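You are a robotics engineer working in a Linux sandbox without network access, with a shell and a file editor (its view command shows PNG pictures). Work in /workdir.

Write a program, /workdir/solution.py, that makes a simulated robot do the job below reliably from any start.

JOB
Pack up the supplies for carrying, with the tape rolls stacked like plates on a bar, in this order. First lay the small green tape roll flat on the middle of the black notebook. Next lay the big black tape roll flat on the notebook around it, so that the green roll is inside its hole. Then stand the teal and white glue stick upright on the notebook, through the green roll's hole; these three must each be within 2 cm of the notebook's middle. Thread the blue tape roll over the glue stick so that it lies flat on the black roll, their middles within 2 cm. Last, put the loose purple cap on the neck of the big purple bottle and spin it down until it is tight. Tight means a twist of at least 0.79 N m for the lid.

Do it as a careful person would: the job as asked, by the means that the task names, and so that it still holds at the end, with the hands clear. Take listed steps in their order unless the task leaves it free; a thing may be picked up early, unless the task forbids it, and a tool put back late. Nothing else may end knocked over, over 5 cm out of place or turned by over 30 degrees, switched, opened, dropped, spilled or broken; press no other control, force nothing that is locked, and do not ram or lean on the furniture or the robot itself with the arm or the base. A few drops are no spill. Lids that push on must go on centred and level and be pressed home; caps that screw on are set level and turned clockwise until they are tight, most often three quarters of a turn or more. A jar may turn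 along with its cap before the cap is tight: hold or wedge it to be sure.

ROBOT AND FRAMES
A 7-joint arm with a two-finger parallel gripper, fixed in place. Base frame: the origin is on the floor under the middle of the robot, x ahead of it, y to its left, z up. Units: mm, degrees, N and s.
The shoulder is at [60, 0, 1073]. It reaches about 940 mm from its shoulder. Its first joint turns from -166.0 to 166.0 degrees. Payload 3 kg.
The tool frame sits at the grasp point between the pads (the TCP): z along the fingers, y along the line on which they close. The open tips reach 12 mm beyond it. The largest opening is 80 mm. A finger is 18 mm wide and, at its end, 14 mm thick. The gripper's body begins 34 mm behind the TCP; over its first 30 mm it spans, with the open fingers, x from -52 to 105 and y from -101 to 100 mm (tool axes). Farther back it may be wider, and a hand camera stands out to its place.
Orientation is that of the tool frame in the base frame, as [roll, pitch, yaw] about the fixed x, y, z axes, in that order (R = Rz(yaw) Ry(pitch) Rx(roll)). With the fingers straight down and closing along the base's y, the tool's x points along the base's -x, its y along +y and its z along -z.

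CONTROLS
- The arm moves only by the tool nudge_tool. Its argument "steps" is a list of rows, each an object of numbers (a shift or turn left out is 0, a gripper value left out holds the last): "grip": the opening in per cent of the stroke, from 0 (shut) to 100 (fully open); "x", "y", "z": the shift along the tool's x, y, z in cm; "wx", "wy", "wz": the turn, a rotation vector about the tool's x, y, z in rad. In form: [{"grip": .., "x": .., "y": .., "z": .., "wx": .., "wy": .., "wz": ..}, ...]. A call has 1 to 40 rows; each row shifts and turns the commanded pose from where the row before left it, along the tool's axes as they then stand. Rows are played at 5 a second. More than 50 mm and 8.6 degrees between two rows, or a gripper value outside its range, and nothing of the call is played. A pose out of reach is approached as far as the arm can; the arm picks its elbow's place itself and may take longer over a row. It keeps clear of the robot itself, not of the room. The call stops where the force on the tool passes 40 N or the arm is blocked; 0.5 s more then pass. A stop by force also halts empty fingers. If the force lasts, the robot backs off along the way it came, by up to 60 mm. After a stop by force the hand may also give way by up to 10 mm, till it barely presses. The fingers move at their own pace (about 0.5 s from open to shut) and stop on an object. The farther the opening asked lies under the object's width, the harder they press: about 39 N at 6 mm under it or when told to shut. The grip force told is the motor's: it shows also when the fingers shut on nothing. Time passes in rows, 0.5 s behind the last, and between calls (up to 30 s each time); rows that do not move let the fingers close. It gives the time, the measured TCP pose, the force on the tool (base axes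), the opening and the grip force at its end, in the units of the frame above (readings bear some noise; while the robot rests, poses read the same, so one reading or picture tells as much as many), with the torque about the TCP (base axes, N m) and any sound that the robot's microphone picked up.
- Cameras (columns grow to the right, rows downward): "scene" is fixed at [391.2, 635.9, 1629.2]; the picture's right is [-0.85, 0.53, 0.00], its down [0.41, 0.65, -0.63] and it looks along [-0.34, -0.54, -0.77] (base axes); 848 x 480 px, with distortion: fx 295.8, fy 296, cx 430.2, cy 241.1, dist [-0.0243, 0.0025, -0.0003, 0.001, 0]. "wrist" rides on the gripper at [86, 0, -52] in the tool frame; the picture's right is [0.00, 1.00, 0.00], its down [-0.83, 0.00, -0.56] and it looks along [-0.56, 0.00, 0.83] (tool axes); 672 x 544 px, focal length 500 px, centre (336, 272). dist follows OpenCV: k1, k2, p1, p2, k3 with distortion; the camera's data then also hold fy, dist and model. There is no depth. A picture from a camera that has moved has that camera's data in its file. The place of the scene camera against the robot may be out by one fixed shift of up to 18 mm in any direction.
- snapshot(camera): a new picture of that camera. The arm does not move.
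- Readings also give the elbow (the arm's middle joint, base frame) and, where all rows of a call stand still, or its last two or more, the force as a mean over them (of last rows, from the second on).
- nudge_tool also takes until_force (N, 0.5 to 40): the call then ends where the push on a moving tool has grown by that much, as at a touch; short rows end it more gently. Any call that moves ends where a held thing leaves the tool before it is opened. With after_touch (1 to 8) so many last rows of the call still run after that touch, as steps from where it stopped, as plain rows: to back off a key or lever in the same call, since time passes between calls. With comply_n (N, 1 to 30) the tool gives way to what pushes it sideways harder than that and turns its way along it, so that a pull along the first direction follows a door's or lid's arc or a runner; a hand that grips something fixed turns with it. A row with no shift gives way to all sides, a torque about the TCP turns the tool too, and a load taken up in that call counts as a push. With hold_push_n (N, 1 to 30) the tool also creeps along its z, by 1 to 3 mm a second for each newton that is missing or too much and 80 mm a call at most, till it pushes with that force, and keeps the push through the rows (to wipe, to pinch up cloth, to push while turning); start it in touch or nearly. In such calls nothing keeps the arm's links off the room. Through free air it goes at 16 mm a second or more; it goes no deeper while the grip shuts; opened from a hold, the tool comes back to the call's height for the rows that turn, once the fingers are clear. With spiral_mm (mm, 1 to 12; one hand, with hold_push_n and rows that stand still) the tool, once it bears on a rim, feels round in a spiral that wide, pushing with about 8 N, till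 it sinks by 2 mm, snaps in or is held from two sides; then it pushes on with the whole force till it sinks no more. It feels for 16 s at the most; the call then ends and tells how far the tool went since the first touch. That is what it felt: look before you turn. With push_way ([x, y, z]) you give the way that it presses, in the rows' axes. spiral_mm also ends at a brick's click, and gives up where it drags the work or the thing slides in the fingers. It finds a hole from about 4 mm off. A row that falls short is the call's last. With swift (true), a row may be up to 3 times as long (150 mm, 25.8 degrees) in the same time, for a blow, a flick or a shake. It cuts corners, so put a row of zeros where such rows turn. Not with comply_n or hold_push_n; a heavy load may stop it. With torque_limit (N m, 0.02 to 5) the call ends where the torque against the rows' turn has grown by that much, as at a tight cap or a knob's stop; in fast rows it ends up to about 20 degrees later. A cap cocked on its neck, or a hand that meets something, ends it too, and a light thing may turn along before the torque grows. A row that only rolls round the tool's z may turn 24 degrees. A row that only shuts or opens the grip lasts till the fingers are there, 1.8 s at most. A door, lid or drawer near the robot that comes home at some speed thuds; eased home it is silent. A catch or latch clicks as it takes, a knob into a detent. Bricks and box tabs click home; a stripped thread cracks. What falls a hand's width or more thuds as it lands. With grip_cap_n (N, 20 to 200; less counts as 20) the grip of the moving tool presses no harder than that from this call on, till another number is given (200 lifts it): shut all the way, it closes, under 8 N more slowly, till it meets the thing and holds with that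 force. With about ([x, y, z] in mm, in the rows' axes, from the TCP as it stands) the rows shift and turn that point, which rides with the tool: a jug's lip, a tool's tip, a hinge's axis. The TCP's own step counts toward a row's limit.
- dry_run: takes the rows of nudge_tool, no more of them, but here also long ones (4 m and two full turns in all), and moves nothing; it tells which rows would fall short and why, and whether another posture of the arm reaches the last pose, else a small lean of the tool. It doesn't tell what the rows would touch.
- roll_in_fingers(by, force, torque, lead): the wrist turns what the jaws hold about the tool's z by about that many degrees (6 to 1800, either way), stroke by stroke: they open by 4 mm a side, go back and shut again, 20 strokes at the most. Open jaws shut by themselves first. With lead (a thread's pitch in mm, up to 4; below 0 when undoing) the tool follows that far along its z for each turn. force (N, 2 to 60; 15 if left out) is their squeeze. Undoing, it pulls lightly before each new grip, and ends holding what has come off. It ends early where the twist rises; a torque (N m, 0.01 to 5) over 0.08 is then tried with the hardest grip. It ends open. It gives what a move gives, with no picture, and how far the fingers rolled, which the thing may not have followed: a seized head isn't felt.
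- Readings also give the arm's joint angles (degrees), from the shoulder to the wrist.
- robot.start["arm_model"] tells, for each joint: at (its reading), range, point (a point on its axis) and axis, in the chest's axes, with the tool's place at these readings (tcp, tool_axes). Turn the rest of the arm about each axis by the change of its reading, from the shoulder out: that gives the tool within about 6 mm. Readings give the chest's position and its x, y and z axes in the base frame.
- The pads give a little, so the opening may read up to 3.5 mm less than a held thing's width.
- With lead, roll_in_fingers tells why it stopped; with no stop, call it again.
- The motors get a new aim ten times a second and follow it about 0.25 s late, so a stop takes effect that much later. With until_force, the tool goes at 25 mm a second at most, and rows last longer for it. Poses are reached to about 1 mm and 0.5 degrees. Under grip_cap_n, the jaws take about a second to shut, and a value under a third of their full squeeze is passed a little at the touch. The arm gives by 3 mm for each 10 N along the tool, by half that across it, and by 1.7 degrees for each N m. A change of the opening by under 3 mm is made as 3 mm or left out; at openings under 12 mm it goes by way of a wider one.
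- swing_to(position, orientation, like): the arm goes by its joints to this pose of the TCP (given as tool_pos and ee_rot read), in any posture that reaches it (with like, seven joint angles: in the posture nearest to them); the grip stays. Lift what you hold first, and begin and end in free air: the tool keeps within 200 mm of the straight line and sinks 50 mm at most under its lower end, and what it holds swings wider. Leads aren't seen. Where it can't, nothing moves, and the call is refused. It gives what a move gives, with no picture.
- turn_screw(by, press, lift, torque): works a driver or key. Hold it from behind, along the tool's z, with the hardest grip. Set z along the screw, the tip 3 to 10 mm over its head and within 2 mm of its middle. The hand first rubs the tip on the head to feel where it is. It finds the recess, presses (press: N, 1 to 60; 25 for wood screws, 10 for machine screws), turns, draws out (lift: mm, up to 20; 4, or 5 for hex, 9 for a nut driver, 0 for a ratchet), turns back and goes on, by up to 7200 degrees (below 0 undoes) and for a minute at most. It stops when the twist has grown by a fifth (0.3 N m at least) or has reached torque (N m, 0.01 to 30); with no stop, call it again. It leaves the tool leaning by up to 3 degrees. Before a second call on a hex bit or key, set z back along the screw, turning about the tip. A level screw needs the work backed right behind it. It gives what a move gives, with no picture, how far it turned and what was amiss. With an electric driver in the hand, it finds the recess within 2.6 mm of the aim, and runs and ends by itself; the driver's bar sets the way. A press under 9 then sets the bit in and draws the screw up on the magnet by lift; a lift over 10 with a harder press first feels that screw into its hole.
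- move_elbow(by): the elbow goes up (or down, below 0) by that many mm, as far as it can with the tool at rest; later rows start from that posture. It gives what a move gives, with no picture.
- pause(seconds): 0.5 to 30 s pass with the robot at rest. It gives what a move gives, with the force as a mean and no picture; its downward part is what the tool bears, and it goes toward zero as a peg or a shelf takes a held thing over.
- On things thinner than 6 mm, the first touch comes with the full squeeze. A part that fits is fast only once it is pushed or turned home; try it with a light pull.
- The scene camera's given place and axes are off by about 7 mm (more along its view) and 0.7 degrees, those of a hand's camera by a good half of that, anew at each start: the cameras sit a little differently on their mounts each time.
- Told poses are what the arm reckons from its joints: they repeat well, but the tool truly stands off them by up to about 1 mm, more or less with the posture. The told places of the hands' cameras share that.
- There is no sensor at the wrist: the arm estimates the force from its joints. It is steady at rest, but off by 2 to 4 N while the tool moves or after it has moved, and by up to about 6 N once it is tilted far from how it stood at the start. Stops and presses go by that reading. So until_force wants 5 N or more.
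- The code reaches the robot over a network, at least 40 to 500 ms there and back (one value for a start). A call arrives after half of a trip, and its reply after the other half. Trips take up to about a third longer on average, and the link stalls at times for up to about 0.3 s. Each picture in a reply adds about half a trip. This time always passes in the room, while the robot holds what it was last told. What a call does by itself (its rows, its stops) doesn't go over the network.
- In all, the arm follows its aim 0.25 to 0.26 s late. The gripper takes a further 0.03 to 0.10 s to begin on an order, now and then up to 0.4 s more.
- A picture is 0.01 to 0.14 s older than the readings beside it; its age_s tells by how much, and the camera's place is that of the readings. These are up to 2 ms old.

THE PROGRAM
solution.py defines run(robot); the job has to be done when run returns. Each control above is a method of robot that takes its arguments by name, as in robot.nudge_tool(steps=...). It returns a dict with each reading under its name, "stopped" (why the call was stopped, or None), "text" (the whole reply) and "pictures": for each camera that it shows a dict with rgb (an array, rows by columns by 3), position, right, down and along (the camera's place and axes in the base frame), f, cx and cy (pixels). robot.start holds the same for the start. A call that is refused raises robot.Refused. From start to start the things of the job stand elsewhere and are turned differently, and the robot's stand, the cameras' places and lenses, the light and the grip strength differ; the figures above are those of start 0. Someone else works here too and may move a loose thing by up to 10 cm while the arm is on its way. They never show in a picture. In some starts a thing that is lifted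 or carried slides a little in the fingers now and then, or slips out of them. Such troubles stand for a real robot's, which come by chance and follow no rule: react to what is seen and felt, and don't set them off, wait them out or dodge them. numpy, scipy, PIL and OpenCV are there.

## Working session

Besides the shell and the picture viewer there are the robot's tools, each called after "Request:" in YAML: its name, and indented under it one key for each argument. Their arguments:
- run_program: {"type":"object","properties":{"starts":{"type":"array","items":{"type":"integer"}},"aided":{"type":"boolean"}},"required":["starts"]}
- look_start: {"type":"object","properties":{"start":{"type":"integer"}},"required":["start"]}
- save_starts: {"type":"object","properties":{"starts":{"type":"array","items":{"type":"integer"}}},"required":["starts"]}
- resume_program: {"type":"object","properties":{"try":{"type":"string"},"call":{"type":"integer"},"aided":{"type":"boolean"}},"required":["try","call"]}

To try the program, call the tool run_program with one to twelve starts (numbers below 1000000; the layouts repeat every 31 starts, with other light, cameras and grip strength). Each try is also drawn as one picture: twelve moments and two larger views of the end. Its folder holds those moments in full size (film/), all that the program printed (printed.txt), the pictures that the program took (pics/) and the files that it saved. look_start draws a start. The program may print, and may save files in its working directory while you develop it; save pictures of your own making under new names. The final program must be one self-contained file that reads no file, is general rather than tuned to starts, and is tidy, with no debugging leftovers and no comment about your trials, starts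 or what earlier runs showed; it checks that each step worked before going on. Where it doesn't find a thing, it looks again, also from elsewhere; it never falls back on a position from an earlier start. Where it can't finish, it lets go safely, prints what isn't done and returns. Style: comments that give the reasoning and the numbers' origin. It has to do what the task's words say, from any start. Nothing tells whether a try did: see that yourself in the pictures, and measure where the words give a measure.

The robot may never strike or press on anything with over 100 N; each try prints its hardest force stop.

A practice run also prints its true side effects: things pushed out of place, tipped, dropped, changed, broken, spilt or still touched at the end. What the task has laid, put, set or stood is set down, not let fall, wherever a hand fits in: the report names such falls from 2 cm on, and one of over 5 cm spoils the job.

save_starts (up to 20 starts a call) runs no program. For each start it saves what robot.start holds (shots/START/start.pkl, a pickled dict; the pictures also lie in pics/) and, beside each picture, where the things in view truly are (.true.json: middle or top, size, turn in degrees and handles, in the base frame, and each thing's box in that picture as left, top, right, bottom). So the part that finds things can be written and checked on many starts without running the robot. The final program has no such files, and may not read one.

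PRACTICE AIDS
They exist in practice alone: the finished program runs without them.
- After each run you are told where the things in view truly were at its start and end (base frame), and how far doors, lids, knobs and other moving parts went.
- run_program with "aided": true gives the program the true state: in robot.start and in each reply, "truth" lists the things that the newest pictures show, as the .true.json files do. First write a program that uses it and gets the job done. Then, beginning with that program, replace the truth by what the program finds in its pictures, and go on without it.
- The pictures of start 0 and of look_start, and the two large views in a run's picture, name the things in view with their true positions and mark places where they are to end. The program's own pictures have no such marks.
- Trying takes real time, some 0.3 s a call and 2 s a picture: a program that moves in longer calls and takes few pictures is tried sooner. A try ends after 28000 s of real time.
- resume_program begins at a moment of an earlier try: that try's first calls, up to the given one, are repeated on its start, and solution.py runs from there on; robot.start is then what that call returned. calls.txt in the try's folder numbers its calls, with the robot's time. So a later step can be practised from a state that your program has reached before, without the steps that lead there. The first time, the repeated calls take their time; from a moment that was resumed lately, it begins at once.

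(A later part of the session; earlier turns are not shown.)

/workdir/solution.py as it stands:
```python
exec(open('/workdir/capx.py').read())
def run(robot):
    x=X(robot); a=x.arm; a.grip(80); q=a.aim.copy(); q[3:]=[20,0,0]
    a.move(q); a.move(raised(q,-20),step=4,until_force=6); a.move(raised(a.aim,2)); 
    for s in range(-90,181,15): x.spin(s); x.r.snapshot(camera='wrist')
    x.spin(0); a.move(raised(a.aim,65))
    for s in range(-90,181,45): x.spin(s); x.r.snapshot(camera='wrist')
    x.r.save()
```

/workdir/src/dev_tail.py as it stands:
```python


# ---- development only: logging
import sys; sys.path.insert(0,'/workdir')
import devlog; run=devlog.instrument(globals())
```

```bash
cd /workdir; ls; cat build.sh; wc -l src/*; cat src/p1_motion.py
```

```text
__pycache__
build.sh
capx.py
data.py
dev.py
devlog.py
ev.sh
lib.py
mont.py
pics
plan_fail.pkl
pr.sh
replay.py
runs
score.py
shots
showlog.py
solution.py
src
start0
stub_stack.py
summ.py
t1.py
t10.py
t11.py
t12.py
t2.py
t3.py
t4.py
t5.py
t6.py
t7.py
t8.py
t9.py
tmp.png
tmp_scene.png
tmp_scene10.png
tmp_scene5.png
v
vis.py
#!/bin/bash
# build.sh [dev]
cd /workdir; cat src/p[0-9]_*.py > solution.py; [ "$1" = dev ] && cat src/dev_tail.py >> solution.py; python3 -m pyflakes solution.py 2>/dev/null; python3 -c "import runpy; runpy.run_path('solution.py')"; wc -l solution.py
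    5 src/dev_tail.py
  222 src/p1_motion.py
  275 src/p2_vision.py
  187 src/p3_bench.py
  290 src/p4_job.py
  187 src/p5_run.py
 1166 total
import collections
import copy

import cv2
import numpy as np
from scipy import ndimage
from scipy.sparse.csgraph import dijkstra
from scipy.spatial import ConvexHull
from scipy.spatial.transform import Rotation

UP = np.array([0.0, 0.0, 1.0])
DOWN = np.diag([-1.0, 1.0, -1.0])       # tool axes with the fingers down and the camera facing ahead
SHOULDER = np.array([60.0, 0.0, 1073.0])
UPPER_ARM, FOREARM = 326.6, 392.8       # shoulder-elbow and elbow-wrist, from the arm model
WRIST_BACK, WRIST_ASIDE = 207.0, 88.0   # the wrist's centre lies so far behind and beside the TCP
REACH = UPPER_ARM + FOREARM - 14        # a fully stretched arm tracks and feels badly
SPIN_RANGE = (-100.0, 185.0)            # joint 7 allows -119 to 209; near its ends the elbow swings out
TIP = 12.0                              # the fingertips reach this far beyond the TCP
STROKE = 80.0
MARGIN = 15.0                           # mm kept from everything on the way


class Trouble(Exception):
    """A step did not work out; the caller looks again and retries, or gives up."""


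def turn(vector_deg):
    return Rotation.from_rotvec(np.asarray(vector_deg, float), degrees=True).as_matrix()


def unit(v):
    return v / np.maximum(np.linalg.norm(v, axis=-1, keepdims=True), 1e-9)


def heading(deg):
    return np.array([np.cos(np.radians(deg)), np.sin(np.radians(deg)), 0.0])


def azimuth(p):
    p = np.asarray(p, float)
    return np.degrees(np.arctan2(p[..., 1] - SHOULDER[1], p[..., 0] - SHOULDER[0]))


def wrap(deg, middle=0.0, period=360.0):
    return (deg - middle + period / 2) % period - period / 2 + middle


def flat_distance(a, b):
    return float(np.hypot(a[0] - b[0], a[1] - b[1]))


# A pose is [x, y, z, spin, roll, pitch]. Spin is the hand's yaw counted from the direction in which
# the arm reaches, so it is what joint 7 has to do, and straight lines between poses keep that joint in
# its range. Roll and pitch tilt the hand in its own yawed frame: while they stay, a held thing stays level.

def axes_of(q):
    q = np.asarray(q, float)
    yaw = (azimuth(q) + q[..., 3])[..., None] * UP
    tilt = np.stack([q[..., 4], q[..., 5], np.zeros_like(q[..., 4])], -1)
    return turn(yaw) @ turn(tilt) @ DOWN


def pose_of(p, axes):
    quaternion = Rotation.from_matrix(axes @ DOWN).as_quat()
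    yaw = np.degrees(2 * np.arctan2(quaternion[..., 2:3], quaternion[..., 3:]))
    tilt = Rotation.from_matrix(turn(-yaw * UP) @ axes @ DOWN).as_rotvec(degrees=True)
    return np.concatenate([p, wrap(yaw - azimuth(p)[..., None], np.mean(SPIN_RANGE)), tilt[..., :2]], -1)


def raised(q, dz):
    return q + np.array([0, 0, dz, 0, 0, 0.0])


def sample_path(corners, step, angle=6.0):
    """Poses along straight lines between the corners, at most `step` mm and `angle` degrees apart."""
    poses = [corners[0]]
    for a, b in zip(corners, corners[1:]):
        swing = abs(azimuth(b) - azimuth(a) + b[3] - a[3]) + np.linalg.norm(b[4:] - a[4:])
        count = max(1, int(np.ceil(max(np.linalg.norm(b[:3] - a[:3]) / step, swing / angle))))
        poses += [a + (b - a) * (i + 1) / count for i in range(count)]
    return np.array(poses)


def hand_balls(opening):
    """Balls (x, y, z, radius; tool axes) that cover the underside of the hand and its fingers."""
    body = [(x, y, -47, 13) for x in (-39, -19, 0, 20) for y in np.linspace(-88, 88, 10)]
    camera = [(x, y, -47, 13) for x in (45, 70, 93) for y in (-13, 13)]
    fingers = [(0, side * (opening / 2 + half), z, max(half, 10))
               for side in (-1, 1) for z, half in ((2, 7), (-20, 13))]
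    return np.array(body + camera + fingers, float)


def arm_balls(poses, axes):
    """Balls over wrist and forearm with the elbow up, and how far the wrist is from the shoulder."""
    along = axes[:, :, 2]
    flange = poses[:, :3] - WRIST_BACK * along
    out = unit((flange - SHOULDER) * [1, 1, 0])
    out = unit(out - along * np.sum(out * along, 1, keepdims=True))
    wrist = flange - WRIST_ASIDE * out
    span = np.linalg.norm(wrist - SHOULDER, axis=1, keepdims=True)
    line = (wrist - SHOULDER) / span
    run = (UPPER_ARM ** 2 - FOREARM ** 2 + span ** 2) / (2 * span)
    elbow = SHOULDER + run * line + np.sqrt(np.maximum(UPPER_ARM ** 2 - run ** 2, 0)) * unit(UP - line * line[:, 2:])
    back, left = unit(elbow - wrist), np.cross(out, along)
    # The forearm passes the wrist on its left side, and so stands out farther there.
    parts = [(flange + 125 * along, 52), (flange + 70 * along, 58), (flange, 60), (wrist, 62),
             (wrist + 70 * left, 62), (wrist + 80 * left + 75 * back, 45), (wrist + 60 * left + 150 * back, 50),
             (wrist + 230 * back, 65), (wrist + 310 * back, 70)]
    balls = np.stack([np.column_stack([centre, np.full(len(poses), radius)]) for centre, radius in parts], 1)
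    return balls, span[:, 0]


def clearance(poses, tool_balls, posts):
    """For each pose, the least gap between arm, hand and load and the obstacles; it shrinks near the arm's limits too.

    Obstacles are upright posts (x, y, radius, top) that stand on the counter."""
    poses = np.atleast_2d(poses)
    axes = axes_of(poses)
    arm, span = arm_balls(poses, axes)
    centres = poses[:, None, :3] + np.einsum('nij,kj->nki', axes, tool_balls[:, :3])
    centres = np.concatenate([centres, arm[:, :, :3]], 1)
    radii = np.concatenate([tool_balls[:, 3], arm[0, :, 3]])
    gap = np.full(len(poses), 100.0)
    posts = posts[posts[:, 3] > (centres[:, :, 2] - radii).min() - 60]
    if len(posts):
        aside = np.hypot(centres[:, :, None, 0] - posts[:, 0], centres[:, :, None, 1] - posts[:, 1]) - posts[:, 2]
        above = centres[:, :, None, 2] - posts[:, 3]
        apart = np.hypot(np.maximum(aside, 0), np.maximum(above, 0)) + np.minimum(np.maximum(aside, above), 0)
        gap = np.minimum(gap, (apart - radii[:, None]).min((1, 2)))
    room = np.hypot(poses[:, 0] - SHOULDER[0], poses[:, 1] - SHOULDER[1]) - 270   # nearer, the arm folds up
    return np.minimum(gap, MARGIN + 3 * np.minimum(REACH - span, room))


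def plan(start, goal, tool_balls, posts, toll):
    """The corners of a short and low way between two poses; `toll` prices each mm by where it lies.

    Random poses near the straight way make a road map, whose edges are checked in full only as they are needed."""
    dice = np.random.default_rng(0)
    for count, spread in ((120, 1.0), (300, 2.0)):
        nodes = start + np.clip(dice.uniform(-0.4, 1.4, (count, 1)), 0, 1) * (goal - start)
        nodes += spread * dice.uniform(0, 1, (count, 1)) * dice.normal(size=(count, 6)) * [110, 110, 0, 70, 0, 8]
        nodes[:, 2] += spread * 220 * dice.uniform(0, 1, count) ** 2
        nodes[:, 3] = np.clip(nodes[:, 3], *SPIN_RANGE)
        nodes = np.vstack([raised(end, dz) for end in (start, goal) for dz in (25, 60, 110, 170, 240)] + [nodes])
        nodes = np.vstack([start, goal, nodes[clearance(nodes, tool_balls, posts) >= MARGIN]])
        # An end that lies close to something may be left or reached, but never by coming closer still.
        needed = np.minimum(clearance(nodes, tool_balls, posts), MARGIN) - 1
        price = toll(nodes)
        lengths = np.linalg.norm((nodes[:, None] - nodes) * [1, 1, 1, 1.5, 3, 3], axis=2)
        linked = lengths <= np.sort(lengths, 1)[:, min(20, len(nodes) - 1), None]
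        linked[:12] = True   # the ends and the poses above them
        first, second = np.nonzero(np.triu(linked | linked.T, 1))
        free = clearance((nodes[first] + nodes[second]) / 2, tool_balls, posts) >= np.minimum(needed[first], needed[second])
        costs = np.full(lengths.shape, np.inf)
        costs[first[free], second[free]] = 30 + (lengths * (price[:, None] + price) / 2)[first[free], second[free]]
        costs, checked = np.minimum(costs, costs.T), set()
        while (before := dijkstra(costs, indices=0, return_predecessors=True)[1])[1] >= 0:
            way = [1]
            while way[0] != 0:
                way.insert(0, before[way[0]])
            for i, j in set(zip(way, way[1:])) - checked:
                checked.add((i, j))
                gaps = clearance(sample_path([nodes[i], nodes[j]], 15, 8), tool_balls, posts)
                if gaps.min() < min(needed[i], needed[j]):
                    costs[i, j] = costs[j, i] = np.inf
            if np.isfinite(costs[way[:-1], way[1:]]).all():
                return nodes[way[1:]]
    raise Trouble('there is no free way for the arm')


class Arm:
    """The robot's controls, with the commanded pose kept track of: every call's rows start from that."""

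    def __init__(self, robot):
        self.robot = robot
        self.reading = robot.start
        self.aim = self.measured()

    def measured(self):
        axes = Rotation.from_euler('xyz', self.reading['ee_rot'], degrees=True).as_matrix()
        return pose_of(np.array(self.reading['tool_pos'], float), axes)

    @property
    def width(self):
        return self.reading['width']

    def play(self, rows, **options):
        """Plays rows; tells whether they all ran, unstopped and within reach."""
        self.reading = self.robot.nudge_tool(steps=rows, **options)
        return not self.reading['stopped'] and not any(key.startswith('out of reach') for key in self.reading)

    def move(self, *corners, step=40.0, **options):
        """Goes through the given poses; tells whether it got there."""
        poses = sample_path([self.aim, *corners], step)
        axes = axes_of(poses)
        shifts = np.einsum('nji,nj->ni', axes[:-1], np.diff(poses[:, :3], axis=0)) / 10
        turns = Rotation.from_matrix(axes[:-1].transpose(0, 2, 1) @ axes[1:]).as_rotvec()
        rows = [dict(zip(('x', 'y', 'z', 'wx', 'wy', 'wz'), map(float, [*s, *t]))) for s, t in zip(shifts, turns)]
        for first in range(0, len(rows), 40):
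            if not self.play(rows[first:first + 40], **options):
                self.aim = self.measured()
                return False
        self.aim = poses[-1]
        return True

    def grip(self, opening):
        self.play([{'grip': 100 * min(opening, STROKE) / STROKE}])

    def swing(self, pose):
        """Goes by the joints, into the posture with the elbow straight up; for free air only."""
        angles = Rotation.from_matrix(axes_of(pose)).as_euler('xyz', degrees=True)
        like = [float(azimuth(pose)), -10, 0, 95, 0, 90, float(-pose[3])]
        try:
            self.reading = self.robot.swing_to(position=pose[:3].tolist(), orientation=angles.tolist(), like=like)
            self.aim = self.measured()
        except self.robot.Refused:   # rows go as far as the arm can
            self.move(pose)

    def raise_elbow(self):
        """The elbow lags sideways in wide moves, whereas the planning counts on it being up."""
        if abs(np.cross(heading(azimuth(self.aim)), np.array(self.reading['elbow']) - SHOULDER)[2]) > 45:
            self.reading = self.robot.move_elbow(by=120)
```

```bash
cd /workdir; cat src/p2_vision.py
```

```text
# Seeing. Everything is found with the hand camera by laying a model's outline over the picture.
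# A place is a 4 x 4 matrix: a thing's axes (z along its own axis) and its middle.

def place_of(centre, axes=np.eye(3)):
    centre, axes = np.asarray(centre, float), np.asarray(axes, float)
    place = np.zeros(np.broadcast_shapes(centre.shape[:-1], axes.shape[:-2]) + (4, 4))
    place[..., :3, :3], place[..., :3, 3], place[..., 3, 3] = axes, centre, 1
    return place


def tool_place(q):
    return place_of(np.asarray(q)[..., :3], axes_of(q))


def apply(place, points):
    return points @ np.swapaxes(place[..., :3, :3], -1, -2) + place[..., None, :3, 3]


def tilt_of(place):
    return float(np.degrees(np.arccos(np.clip(place[2, 2], -1, 1))))


# The hand camera's right, down and viewing axes and its place in the tool frame, as specified.
MOUNT = place_of([86.3, 0, -52.3], np.array([[0, 1, 0], [-0.8264, 0, -0.5631], [-0.5631, 0, 0.8264]]).T)


def ramp(x, none, full):
    return np.clip((x - none) / (full - none), 0, 1)


# Colours are told by r = log(R/G) and b = log(B/G), which shade and exposure leave alone. Under the room's
# warm light (r, b) is about: wood (0.4, -0.5), grey and white (0.15, -0.1), green tape (-0.35, -0.55),
# teal (-0.5, -0.05), blue tape (-0.2, 0.45), purple (0.5, 0.6). Each ramp lies between two of these.
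COLOURS = {
    'green': lambda r, b, v: ramp(r, 0.22, -0.1) * ramp(b, -0.18, -0.36),
    'teal': lambda r, b, v: ramp(r, 0.0, -0.3) * ramp(b, -0.42, -0.25) * ramp(b, 0.25, 0.12),
    'blue': lambda r, b, v: ramp(b - r, -0.1, 0.4) * ramp(b, 0.0, 0.2),
    'purple': lambda r, b, v: ramp(b, -0.1, 0.3) * ramp(r, 0.05, 0.25),
    'grey': lambda r, b, v: ramp(r - b, 0.62, 0.36) * ramp(r - b, -0.15, 0.0) * ramp(abs(r + b), 0.5, 0.3),
    'black': lambda r, b, v: COLOURS['grey'](r, b, v) * ramp(v, 190, 120),
    'white': lambda r, b, v: COLOURS['grey'](r, b, v) * ramp(v, 80, 130),
    'dark': lambda r, b, v: -np.log(v) / 0.6,   # an edge counts fully where one side is 1.8 times as bright
    'warm': lambda r, b, v: r - b,
    'wood': lambda r, b, v: ramp(r - b, 0.4, 0.6) * ramp(r, 0.15, 0.25) * ramp(r, 0.8, 0.65) * ramp(v, 45, 65),
}


class View:
    """A picture of the hand camera, with the hand and its load blanked out."""

    def __init__(self, picture, mount_error=np.zeros(3), hand=()):
        told = place_of(picture['position'], np.array([picture[k] for k in ('right', 'down', 'along')]).T)
        self.tool = told @ np.linalg.inv(MOUNT)
        self.camera = self.tool @ place_of(mount_error) @ MOUNT
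        self.focal, self.middle = picture['f'], np.array([picture['cx'], picture['cy']]) - 0.5
        smooth = cv2.GaussianBlur(picture['rgb'].astype(np.float32), (0, 0), 0.8) + 6   # 6 tames grain in the dark
        red, green, blue = cv2.split(smooth)
        self.channels = np.log(red / green), np.log(blue / green), red
        self.maps = {}
        self.free = np.ones(red.shape, np.float32)
        self.free = self.without([apply(self.tool, corners) for corners in hand]).free

    def pixels(self, local):
        return (local[..., :2] * (self.focal / np.maximum(local[..., 2:], 1)) + self.middle).astype(np.float32)

    def without(self, solids):
        """The same view with the given solids, each the hull of some points, blanked out as well."""
        view = copy.copy(self)
        view.free = self.free.copy()
        for corners in solids:
            local = apply(np.linalg.inv(self.camera), corners)
            if local[:, 2].max() > 1:
                cv2.fillConvexPoly(view.free, cv2.convexHull(np.clip(self.pixels(local), -2e4, 2e4).astype(np.int32)), 0)
        return view

    def sample(self, colour, pixels):
        if colour != 'free' and colour not in self.maps:
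            self.maps[colour] = COLOURS[colour](*self.channels).astype(np.float32)
        return np.vstack([cv2.remap(self.maps.get(colour, self.free), part, None, cv2.INTER_LINEAR)
                          for part in np.array_split(pixels, len(pixels) // 30000 + 1)])

    def at(self, colour, points):
        return self.sample(colour, self.pixels(apply(np.linalg.inv(self.camera), points)))


def finger_corners(opening):
    """Boxes round the fingertips and the thicker fingers behind them, with 1 mm to spare."""
    return [np.array([(x, side * (opening / 2 + y), z) for x in (-half, half) for y in (-1, thick) for z in span])
            for side in (-1, 1) for half, thick, span in ((10.5, 15, (-7, 10.5)), (12, 27, (-30, -6)))]


class Shape:
    """A thing's edges and faces, in its own axes.

    An edge point has the thing's colour on its inner side and something else on its outer side. It shows
    when just one of the two surfaces that meet there faces the camera."""

    def __init__(self, colour, radius, height, hole=0.0):
        self.colour, self.radius, self.height, self.hole = colour, radius, height, hole
        self.edges = []
        self.faces = np.zeros((0, 3))   # points that must show the thing's colour

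    def edge(self, colour, points, outward, first, second=np.zeros(3)):
        self.edges.append((colour, *(np.broadcast_to(v, points.shape) for v in (points, outward, first, second))))
        return self

    def wall(self, colour, rim, outward, top=None, bottom=None, sides=()):
        """The outline of an upright wall: the far part of its top, the near part of its foot, its flanks."""
        if top is not None:
            self.edge(colour, rim + top * UP, outward, outward, UP)
        if bottom is not None:
            self.edge(colour, rim + bottom * UP, outward, outward, -UP)
        for z in sides:
            self.edge(colour, rim + z * UP, outward, outward + np.roll(outward, 1, 0), outward + np.roll(outward, -1, 0))
        return self

    def showing(self, *points):
        self.faces = np.vstack(points)
        return self


def circle(count):
    return np.array([heading(a) for a in np.arange(count) * 360 / count])


def rounded_box(length, width, corner, per_side):
    """Points round a rectangle with rounded corners, and the outward directions there."""
    points, outward = [], []
    half = np.array([length / 2 - corner, width / 2 - corner, 0])
    for way in (0, 90, 180, 270):
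        ends = [half * np.sign(heading(way + a)) for a in (-45, 45)]
        bend = [heading(way + a) for a in (15, 30, 45, 60, 75) if corner > 10]
        points += [p + corner * heading(way) for p in np.linspace(*ends, per_side + 2)[1:-1]]
        points += [ends[1] + corner * w for w in bend]
        outward += [heading(way)] * per_side + bend
    return np.array(points), np.array(outward)


def roll_shape(colour, radius, height, hole):
    """A roll of tape; the pale card core, 3 mm thick round the hole, is its clearest mark."""
    ring, top, core = circle(48), height / 2 * UP, hole + 3.1
    shape = Shape(colour, radius, height, hole).showing(circle(16) * (radius + core) / 2 + top)
    shape.edge(colour, ring * core + top, -ring, UP).edge('dark', ring * core + top, -ring, UP)
    if colour == 'black':   # its glossy flank mirrors the counter, so only its top has an outline
        return shape.edge(colour, ring * (radius - 0.3) + top, ring, UP)
    return shape.wall(colour, ring * (radius - 0.3), ring, height / 2, -height / 2)


def make_shapes():
    """The things of the job, in mm. Outlines are where the colour ends, a little inside glossy flanks."""
    ring = circle(36)
    glue = Shape('teal', 12.5, 97).showing(np.outer([36, 42, 46], UP), circle(6) * 7 + 44 * UP)
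    glue.wall('teal', ring * 11.8, ring, 47.2).wall('teal', ring * 11.3, ring, sides=np.linspace(16, 42, 5))
    glue.edge('teal', ring * 12 + 12.6 * UP, -UP, ring)
    glue.wall('white', ring * 11.8, ring, bottom=-48.5).wall('white', ring * 12.3, ring, sides=np.linspace(-42, 6, 6))
    cap = Shape('purple', 29, 40).showing(circle(8) * 22, circle(8) * 22 + 18 * UP)
    cap.wall('purple', ring * 28.2, ring, 18.8, -20, np.linspace(-16, 14, 5))
    notebook = Shape('black', 130, 13).showing(rounded_box(120, 180, 10, 3)[0], rounded_box(50, 80, 10, 2)[0])
    notebook.wall('black', *rounded_box(148, 207, 0, 16), 6.5, -6.5)
    # The bottle's origin is the middle of its foot; the mouth is a shape of its own, on the same axis.
    bottle = Shape('purple', 85, 0).showing(np.outer(np.arange(150, 240, 10), UP))
    bottle.wall('purple', *rounded_box(160, 90, 28, 5), bottom=2, sides=(30, 60, 90, 120))
    mouth = Shape('purple', 26, 0).showing(circle(12) * 22 - 20 * UP).edge('dark', ring * 25.7, ring, UP)
    # In the hand, little of the black roll's top is in sight, and its flank stands out against the counter.
    held_black = roll_shape('black', 57.5, 48, 38).wall('dark', circle(48) * 57.2, circle(48), None, -24, (-12, 0, 12))
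    return {'green': roll_shape('green', 31, 19, 17.3), 'black': roll_shape('black', 57.5, 48, 38),
            'blue': roll_shape('blue', 56, 25, 38), 'glue': glue, 'cap': cap, 'notebook': notebook,
            'bottle': bottle, 'mouth': mouth, 'held black': held_black}


SHAPES = make_shapes()
MOUTH_HEIGHT = 252.5   # above the bottle's foot
# How much of an outline must be borne out. Teal is the glue stick's alone, but its white half is often in shade;
# the bottle has many purple curves that resemble its mouth.
GOOD_MATCH = collections.defaultdict(lambda: 0.48, glue=0.38, mouth=0.6)


def outline_match(view, shape, places, slack, need=0.6):
    """For each place, how well the outline fits to within `slack` mm (0 to 1), and the share of it in sight.

    Hidden parts count as misses only as far as less than the share `need` is in sight."""
    local = np.linalg.inv(view.camera) @ places
    eye = -np.einsum('nji,nj->ni', local[:, :3, :3], local[:, :3, 3])
    total, seen, due = np.zeros((3, len(places)))
    for colour, points, outward, first, second in shape.edges:
        shows = (eye @ first.T > np.sum(points * first, 1)) != (eye @ second.T > np.sum(points * second, 1))
        used = shows.any(0)
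        if not used.any():
            continue
        shows, centres = shows[:, used], apply(local, points[used])
        # Probes at mixed distances give the match a peak rather than a plateau.
        reach = np.maximum(slack * np.resize([0.5, 1.3, 0.9], used.sum()), 1.3 * centres[..., 2] / view.focal)
        step = reach[..., None] * (outward[used] @ local[:, :3, :3].transpose(0, 2, 1))
        inner, outer = view.pixels(centres - step), view.pixels(centres + step)
        free = shows & (view.sample('free', inner) + view.sample('free', outer) > 1.99)
        total += np.sum(free * np.clip(view.sample(colour, inner) - view.sample(colour, outer), -0.5, 1), 1)
        seen += free.sum(1)
        due += shows.sum(1)
    return total / np.maximum(seen, need * due + 1e-9), seen / np.maximum(due, 1)


def face_match(view, shape, places):
    pixels = view.pixels(apply(np.linalg.inv(view.camera) @ places, shape.faces))
    free = view.sample('free', pixels)
    return np.sum(free * view.sample(shape.colour, pixels), 1) / np.maximum(free.sum(1), 0.4 * len(shape.faces))


def refine(views, shape, place, spread, slacks=(3, 1.6, 0.8), need=0.6, frame=np.eye(3), pivot=None, prior=0.0):
    """Improves a place by the cross-entropy method; gives it with its match.

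    `spread` holds the first search's width for shifts (mm) and turns about the pivot (degrees) in the
    axes of `frame`. With `prior`, moves that the picture does not ask for are avoided."""
    dice = np.random.default_rng(0)
    spread = np.asarray(spread, float)
    pivot = place[:3, 3] if pivot is None else pivot

    def moved(changes):
        spin = turn((changes * spread)[:, 3:] @ frame.T)
        centres = pivot + (changes * spread)[:, :3] @ frame.T + spin @ (place[:3, 3] - pivot)
        return place_of(centres, spin @ place[:3, :3])

    def match(changes, slack):
        matches, shares = np.array([outline_match(v, shape, moved(changes), slack, need) for v in views]).swapaxes(0, 1)
        return np.sum(matches * shares, 0) / np.maximum(shares.sum(0), 1e-9)

    mean, scatter = np.zeros(6), np.eye(6)
    for slack in np.repeat(slacks, 4):
        changes = dice.multivariate_normal(mean, scatter, 200) * (spread > 0)
        best = changes[np.argsort(prior * np.sum(changes ** 2, 1) - match(changes, slack))[:24]]
        scatter = 0.8 * (best - mean).T @ (best - mean) / len(best) + 0.2 * scatter + 1e-5 * np.eye(6)
        mean = best.mean(0)
    return moved(mean[None])[0], float(match(mean[None], slacks[-1])[0])


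def search(view, shape, level, yaws=(0,), axes=np.eye(3), around=None, within=1100.0, need=0.6):
    """The best few places for a thing whose middle is at the height `level`, with their matches."""
    step = max(3.0, shape.radius / 12)
    around = view.camera[:3, 3] if around is None else around
    span = np.arange(-within, within + 1, step)
    grid = np.stack(np.meshgrid(around[0] + span, around[1] + span, level), -1)[:, :, 0]
    # Only places near pixels of the thing's colour are worth a try.
    heart = axes @ shape.faces.mean(0)
    hits = (view.at(shape.colour, grid + heart[2] * UP) > 0.5) & (view.at('free', grid + heart[2] * UP) > 0.5)
    size = int(2 * np.linalg.norm(shape.faces @ axes.T - heart[2] * UP, axis=1).min() / step) + 3
    centres = grid[ndimage.maximum_filter(hits, size)]
    if not len(centres):
        return []
    places = np.concatenate([place_of(centres, turn(yaw * UP) @ axes) for yaw in yaws])
    places = places[face_match(view, shape, places) > 0.6]
    if not len(places):
        return []
    matches = np.concatenate([outline_match(view, shape, part, 1.2 * step, need)[0]
                              for part in np.array_split(places, len(places) // 4000 + 1)])
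    found = []
    while len(found) < 3 and matches.max() > 0.25:
        best = places[np.argmax(matches)]
        found.append((best, matches.max()))
        matches[np.linalg.norm(places[:, :2, 3] - best[:2, 3], axis=1) < shape.radius] = 0
    return found


def calibrate(pictures, opening):
    """The shift of the camera from its told place, in tool axes, from where the dark finger pads show.

    In the mean of several pictures the fingers stay sharp while the room blurs away."""
    view = View({**pictures[0], 'rgb': np.mean([p['rgb'] for p in pictures], 0)})
    pads = Shape('dark', 0, 0)
    for side in (-1, 1):
        back = np.linspace([9.4, side * (opening / 2 + 8.7), -6], [9.4, side * (opening / 2 + 8.7), 7], 18)
        tip = np.linspace([9.4, side * (opening / 2 + 2), 9.2], [9.4, side * (opening / 2 + 7.5), 9.2], 12)
        pads.edge('dark', back, [0, side, 0], [1, 0, 0]).edge('dark', tip, UP, [1, 0, 0])
    place, match = refine([view], pads, view.tool, [4, 4, 4, 0, 0, 0], (5, 2.5, 1, 0.4), 0.9, view.tool[:3, :3])
    return -(np.linalg.inv(view.tool) @ place)[:3, 3], match
```

```bash
cd /workdir; cat src/p3_bench.py
```

```text
def stacked_height(*names):
    return sum(SHAPES[name].height for name in names)


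# The heights above the counter at which a thing may rest.
SUPPORTS = (0, stacked_height('notebook'), stacked_height('notebook', 'green'), stacked_height('notebook', 'black'))


def corners_of(name, place, spare):
    """Points whose hull covers a thing, with `spare` mm all round."""
    shape = SHAPES[name]
    if name == 'notebook':
        return apply(place, rounded_box(155 + 2 * spare, 210 + 2 * spare, 0, 2)[0])
    if name == 'mouth':
        body = rounded_box(165 + 2 * spare, 92 + 2 * spare, 28, 2)[0] - MOUTH_HEIGHT * UP
        return apply(place, np.vstack([body, body + 200 * UP, circle(8) * (32 + spare) + 2 * spare * UP]))
    return apply(place, np.vstack([circle(16) * (shape.radius + spare) + end * (shape.height / 2 + spare) * UP
                                   for end in (-1, 1)]))


def parts_of(name, place):
    """A thing as convex parts: a roll is cut into sectors, so that its hole stays open."""
    shape = SHAPES[name]
    if not shape.hole:
        return [corners_of(name, place, 1)]
    return [apply(place, np.array([radius * heading(way + side) + end * shape.height / 2 * UP for side in (0, 20)
                                   for radius in (shape.hole, shape.radius) for end in (-1, 1)]))
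            for way in range(0, 360, 20)]


def level_grid(step, level):
    """Points of a level plane over all that the arm can reach."""
    span = np.arange(-1100, 1100, step)
    return np.stack(np.meshgrid(SHOULDER[0] + span, SHOULDER[1] + span, level), -1)[:, :, 0]


def counter_height(views):
    """The height at which neighbouring pictures agree best on the grain of the wood."""
    def agreement(level):
        grid, grains = level_grid(5.0, level), []
        for view in views:
            shade, wood = view.at('dark', grid), cv2.erode(view.at('wood', grid) * view.at('free', grid), np.ones((5, 5)))
            grains.append(np.clip(shade - cv2.GaussianBlur(shade, (0, 0), 1.5), -0.05, 0.05) * wood)
        return sum(np.sum(a * b) for a, b in zip(grains, grains[1:]))

    rough = max(np.arange(700, 1060, 10.0), key=agreement)   # from a low table up to the shoulder
    return float(max(rough + np.arange(-8, 9, 2), key=agreement))


class Bench:
    """What is known of the counter and of the things on it."""

    def __init__(self, views):
        self.level = counter_height(views)
        self.places = {}                  # where each thing was last seen; the bottle goes by its mouth
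        self.clutter = np.zeros((0, 4))   # posts that cover everything else
        grid = level_grid(10.0, self.level)
        # The varnished wood is far more orange than floor and walls.
        warmth = np.max([view.at('warm', grid) * (view.at('free', grid) > 0.99) for view in views], 0)
        patches = ndimage.label(ndimage.binary_opening(warmth > np.percentile(warmth[warmth > 0], 90) - 0.3, iterations=2))[0]
        largest = patches == 1 + np.argmax(np.bincount(patches.ravel())[1:])
        self.edge = ConvexHull(grid[largest][:, :2]).equations
        # The big rolls' known sizes tell their distance, and so the counter's height, to about 2 mm.
        levels = [self.level]
        for name in ('black', 'blue'):
            for view in views if self.find_afar(name, views) else ():
                place, match = refine([view], SHAPES[name], self.places[name], [6, 6, 8, 0, 0, 0], (5, 3, 1.6, 1), 0.9)
                levels += [place[2, 3] - SHAPES[name].height / 2] * (match >= GOOD_MATCH[name])
        self.level = float(np.median(levels))

    def overhang(self, points):
        """How far points lie beyond the counter's edge; below 0 over the counter."""
        return np.max(points[..., :2] @ self.edge[:, :2].T + self.edge[:, 2], -1)

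    def resting_level(self, name):
        return self.level + (MOUTH_HEIGHT if name == 'mouth' else SHAPES[name].height / 2)

    def find_afar(self, name, views):
        """Looks for a thing on the counter in wide views; tells whether it was there."""
        shape, oblong = SHAPES[name], name == 'notebook'
        found = [refine([view], shape, place, [4, 4, 0, 0, 0, 4 * oblong], (4, 2.5)) for view in views
                 for place, _ in search(view, shape, self.resting_level(name), range(0, 180, 10) if oblong else (0,))
                 if self.overhang(place[:3, 3]) < 0]
        place, match = max(found, key=lambda pair: pair[1], default=(None, 0))
        if match >= GOOD_MATCH[name]:
            self.note(name, place, views)
        return match >= GOOD_MATCH[name]

    def unhidden(self, view, name, target):
        """The view without whatever stands before the named thing, if its middle is at `target`."""
        eye = view.camera[:3, 3]
        solids = [part for other, place in self.places.items() if other != name for part in parts_of(other, place)]
        return view.without([part for part in solids if part[:, 2].max() > target[2] - SHAPES[name].height / 2 + 25
                             and flat_distance(part.mean(0), eye) < flat_distance(target, eye) + 10])

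    def share_in_sight(self, name, view):
        return outline_match(self.unhidden(view, name, self.places[name][:3, 3]), SHAPES[name], self.places[name][None], 2)[1][0]

    def find_near(self, name, view):
        """Looks for a thing in a close view, where it should be and else round about; tells whether it was there."""
        shape, believed, oblong = SHAPES[name], self.places[name], name == 'notebook'
        # The notebook has a ragged spiral on one side, and is too large to be all in sight.
        slacks, need = ((6, 4, 3), 0.3) if oblong else ((4, 2, 1), 0.45)

        def fit(place):
            clear = self.unhidden(view, name, place[:3, 3])
            level = place_of(place[:3, 3], turn(azimuth(place[:3, 0] + SHOULDER) * UP))
            best = refine([clear], shape, level, [4, 4, 2.5 * (not oblong), 0, 0, 2 * oblong], slacks, need)
            if name in ('notebook', 'mouth') or best[1] > 0.85:
                return best
            # Only a clearly better fit shows that the thing leans.
            leaning = refine([clear], shape, place, [5, 5, 6, 7, 7, 0], (7, 5) + slacks, need)
            return leaning if leaning[1] > best[1] + 0.12 and tilt_of(leaning[0]) > 4 else best

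        place, match = fit(believed)
        if match < GOOD_MATCH[name] + 0.1:
            rises = (0,) if name in ('notebook', 'mouth') else SUPPORTS
            others = [found for rise in rises for found in search(
                view, shape, self.resting_level(name) + rise, range(0, 180, 10) if oblong else (0,),
                around=believed[:3, 3], within=300, need=need)]
            others.sort(key=lambda pair: -pair[1])
            place, match = max([(place, match)] + [fit(other) for other, _ in others[:3]], key=lambda pair: pair[1])
        if match < GOOD_MATCH[name]:
            return False
        rise = place[2, 3] - self.resting_level(name)
        support = min(SUPPORTS, key=lambda height: abs(height - rise))
        if tilt_of(place) < 1 and abs(rise - support) < 7:
            # Against the wood a roll's outline is sharp enough to improve the counter's height. Everywhere
            # else the height of what a thing rests on is better known than its distance from the camera.
            self.level += rise / 2 * (support == 0 and shape.hole > 0)
            place = place_of([*place[:2, 3], self.resting_level(name) + support], place[:3, :3])
            place = refine([self.unhidden(view, name, place[:3, 3])], shape, place, [2, 2, 0, 0, 0, 0], slacks[1:], need)[0]
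        self.note(name, place, [view])
        return True

    def note(self, name, place, views):
        if name == 'mouth':
            # The round mouth tells nothing of how the bottle is turned; its body does.
            if name in self.places and flat_distance(place[:3, 3], self.places[name][:3, 3]) < 20:
                place = place_of(place[:3, 3], self.places[name][:3, :3])
            else:
                feet = place_of(place[:3, 3] - MOUTH_HEIGHT * UP, turn(np.outer(range(0, 180, 4), UP)))
                matches = np.sum([np.prod(outline_match(view, SHAPES['bottle'], feet, 8), 0) for view in views], 0)
                place = place_of(place[:3, 3], feet[np.argmax(matches), :3, :3])
        self.places[name] = place

    def map_clutter(self, views):
        """Covers all other things with posts: a column is taken as filled for as long as no view sees wood through it."""
        views = [view.without([corners_of(name, place, 10) for name, place in self.places.items()]) for view in views]
        grid = level_grid(10.0, self.level)

        def sight(points):
            free = np.array([view.at('free', points) > 0.99 for view in views])
            return free, np.any(free & np.array([view.at('wood', points) > 0.5 for view in views]), 0)

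        bare = ndimage.binary_erosion(sight(grid)[1]).astype(np.uint8)
        filled, top = self.overhang(grid) < -10, np.zeros(bare.shape)
        stands = np.zeros_like(filled)
        for height in range(10, 300, 10):
            points = grid + height * UP
            free, clear = sight(points)
            filled &= ~clear & (free.sum(0) >= 2)
            top[filled] = height
            # A flat cloth fills columns too, but only a standing thing hides wood that another view sees.
            for view, sees in zip(views, free):
                eye = view.camera[:3, 3]
                behind = eye + (points - eye) * (eye[2] - self.level) / (eye[2] - self.level - height)
                cells = ((behind - grid[0, 0])[..., :2] / 10).astype(np.float32)
                stands |= filled & sees & (cv2.remap(bare, cells, None, cv2.INTER_NEAREST) > 0)
        tops = ndimage.maximum_filter(top * stands * (top >= 30), 2)[::2, ::2]
        spots = grid[::2, ::2][tops > 0] - 5
        self.clutter = np.column_stack([spots[:, :2], np.full(len(spots), 20), self.level + 10 + tops[tops > 0]])

    def posts(self, skip=(), floor=True):
        """All obstacles as posts. The floor is as high as the notebook, which also covers pens and the like."""
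        posts = [(0, 0, 5000, self.level + stacked_height('notebook'))] if floor else []
        for name, place in self.places.items():
            if name == 'mouth':
                # The body is 165 x 92 mm and ends 17 mm under the mouth; the collar stands 31 mm over it.
                posts += [(*point[:2], 48, point[2]) for point in apply(place, np.array([[x, 0, -17] for x in (-38, 0, 38)]))]
                posts += [(*place[:2, 3], 32, place[2, 3] + 31)] * (name not in skip)
            elif name != 'notebook' and name not in skip:
                points = corners_of(name, place, 0)
                posts.append((*place[:2, 3], np.linalg.norm(points[:, :2] - place[:2, 3], axis=1).max(), points[:, 2].max()))
        return np.vstack([np.reshape(posts, (-1, 4)), self.clutter])
```

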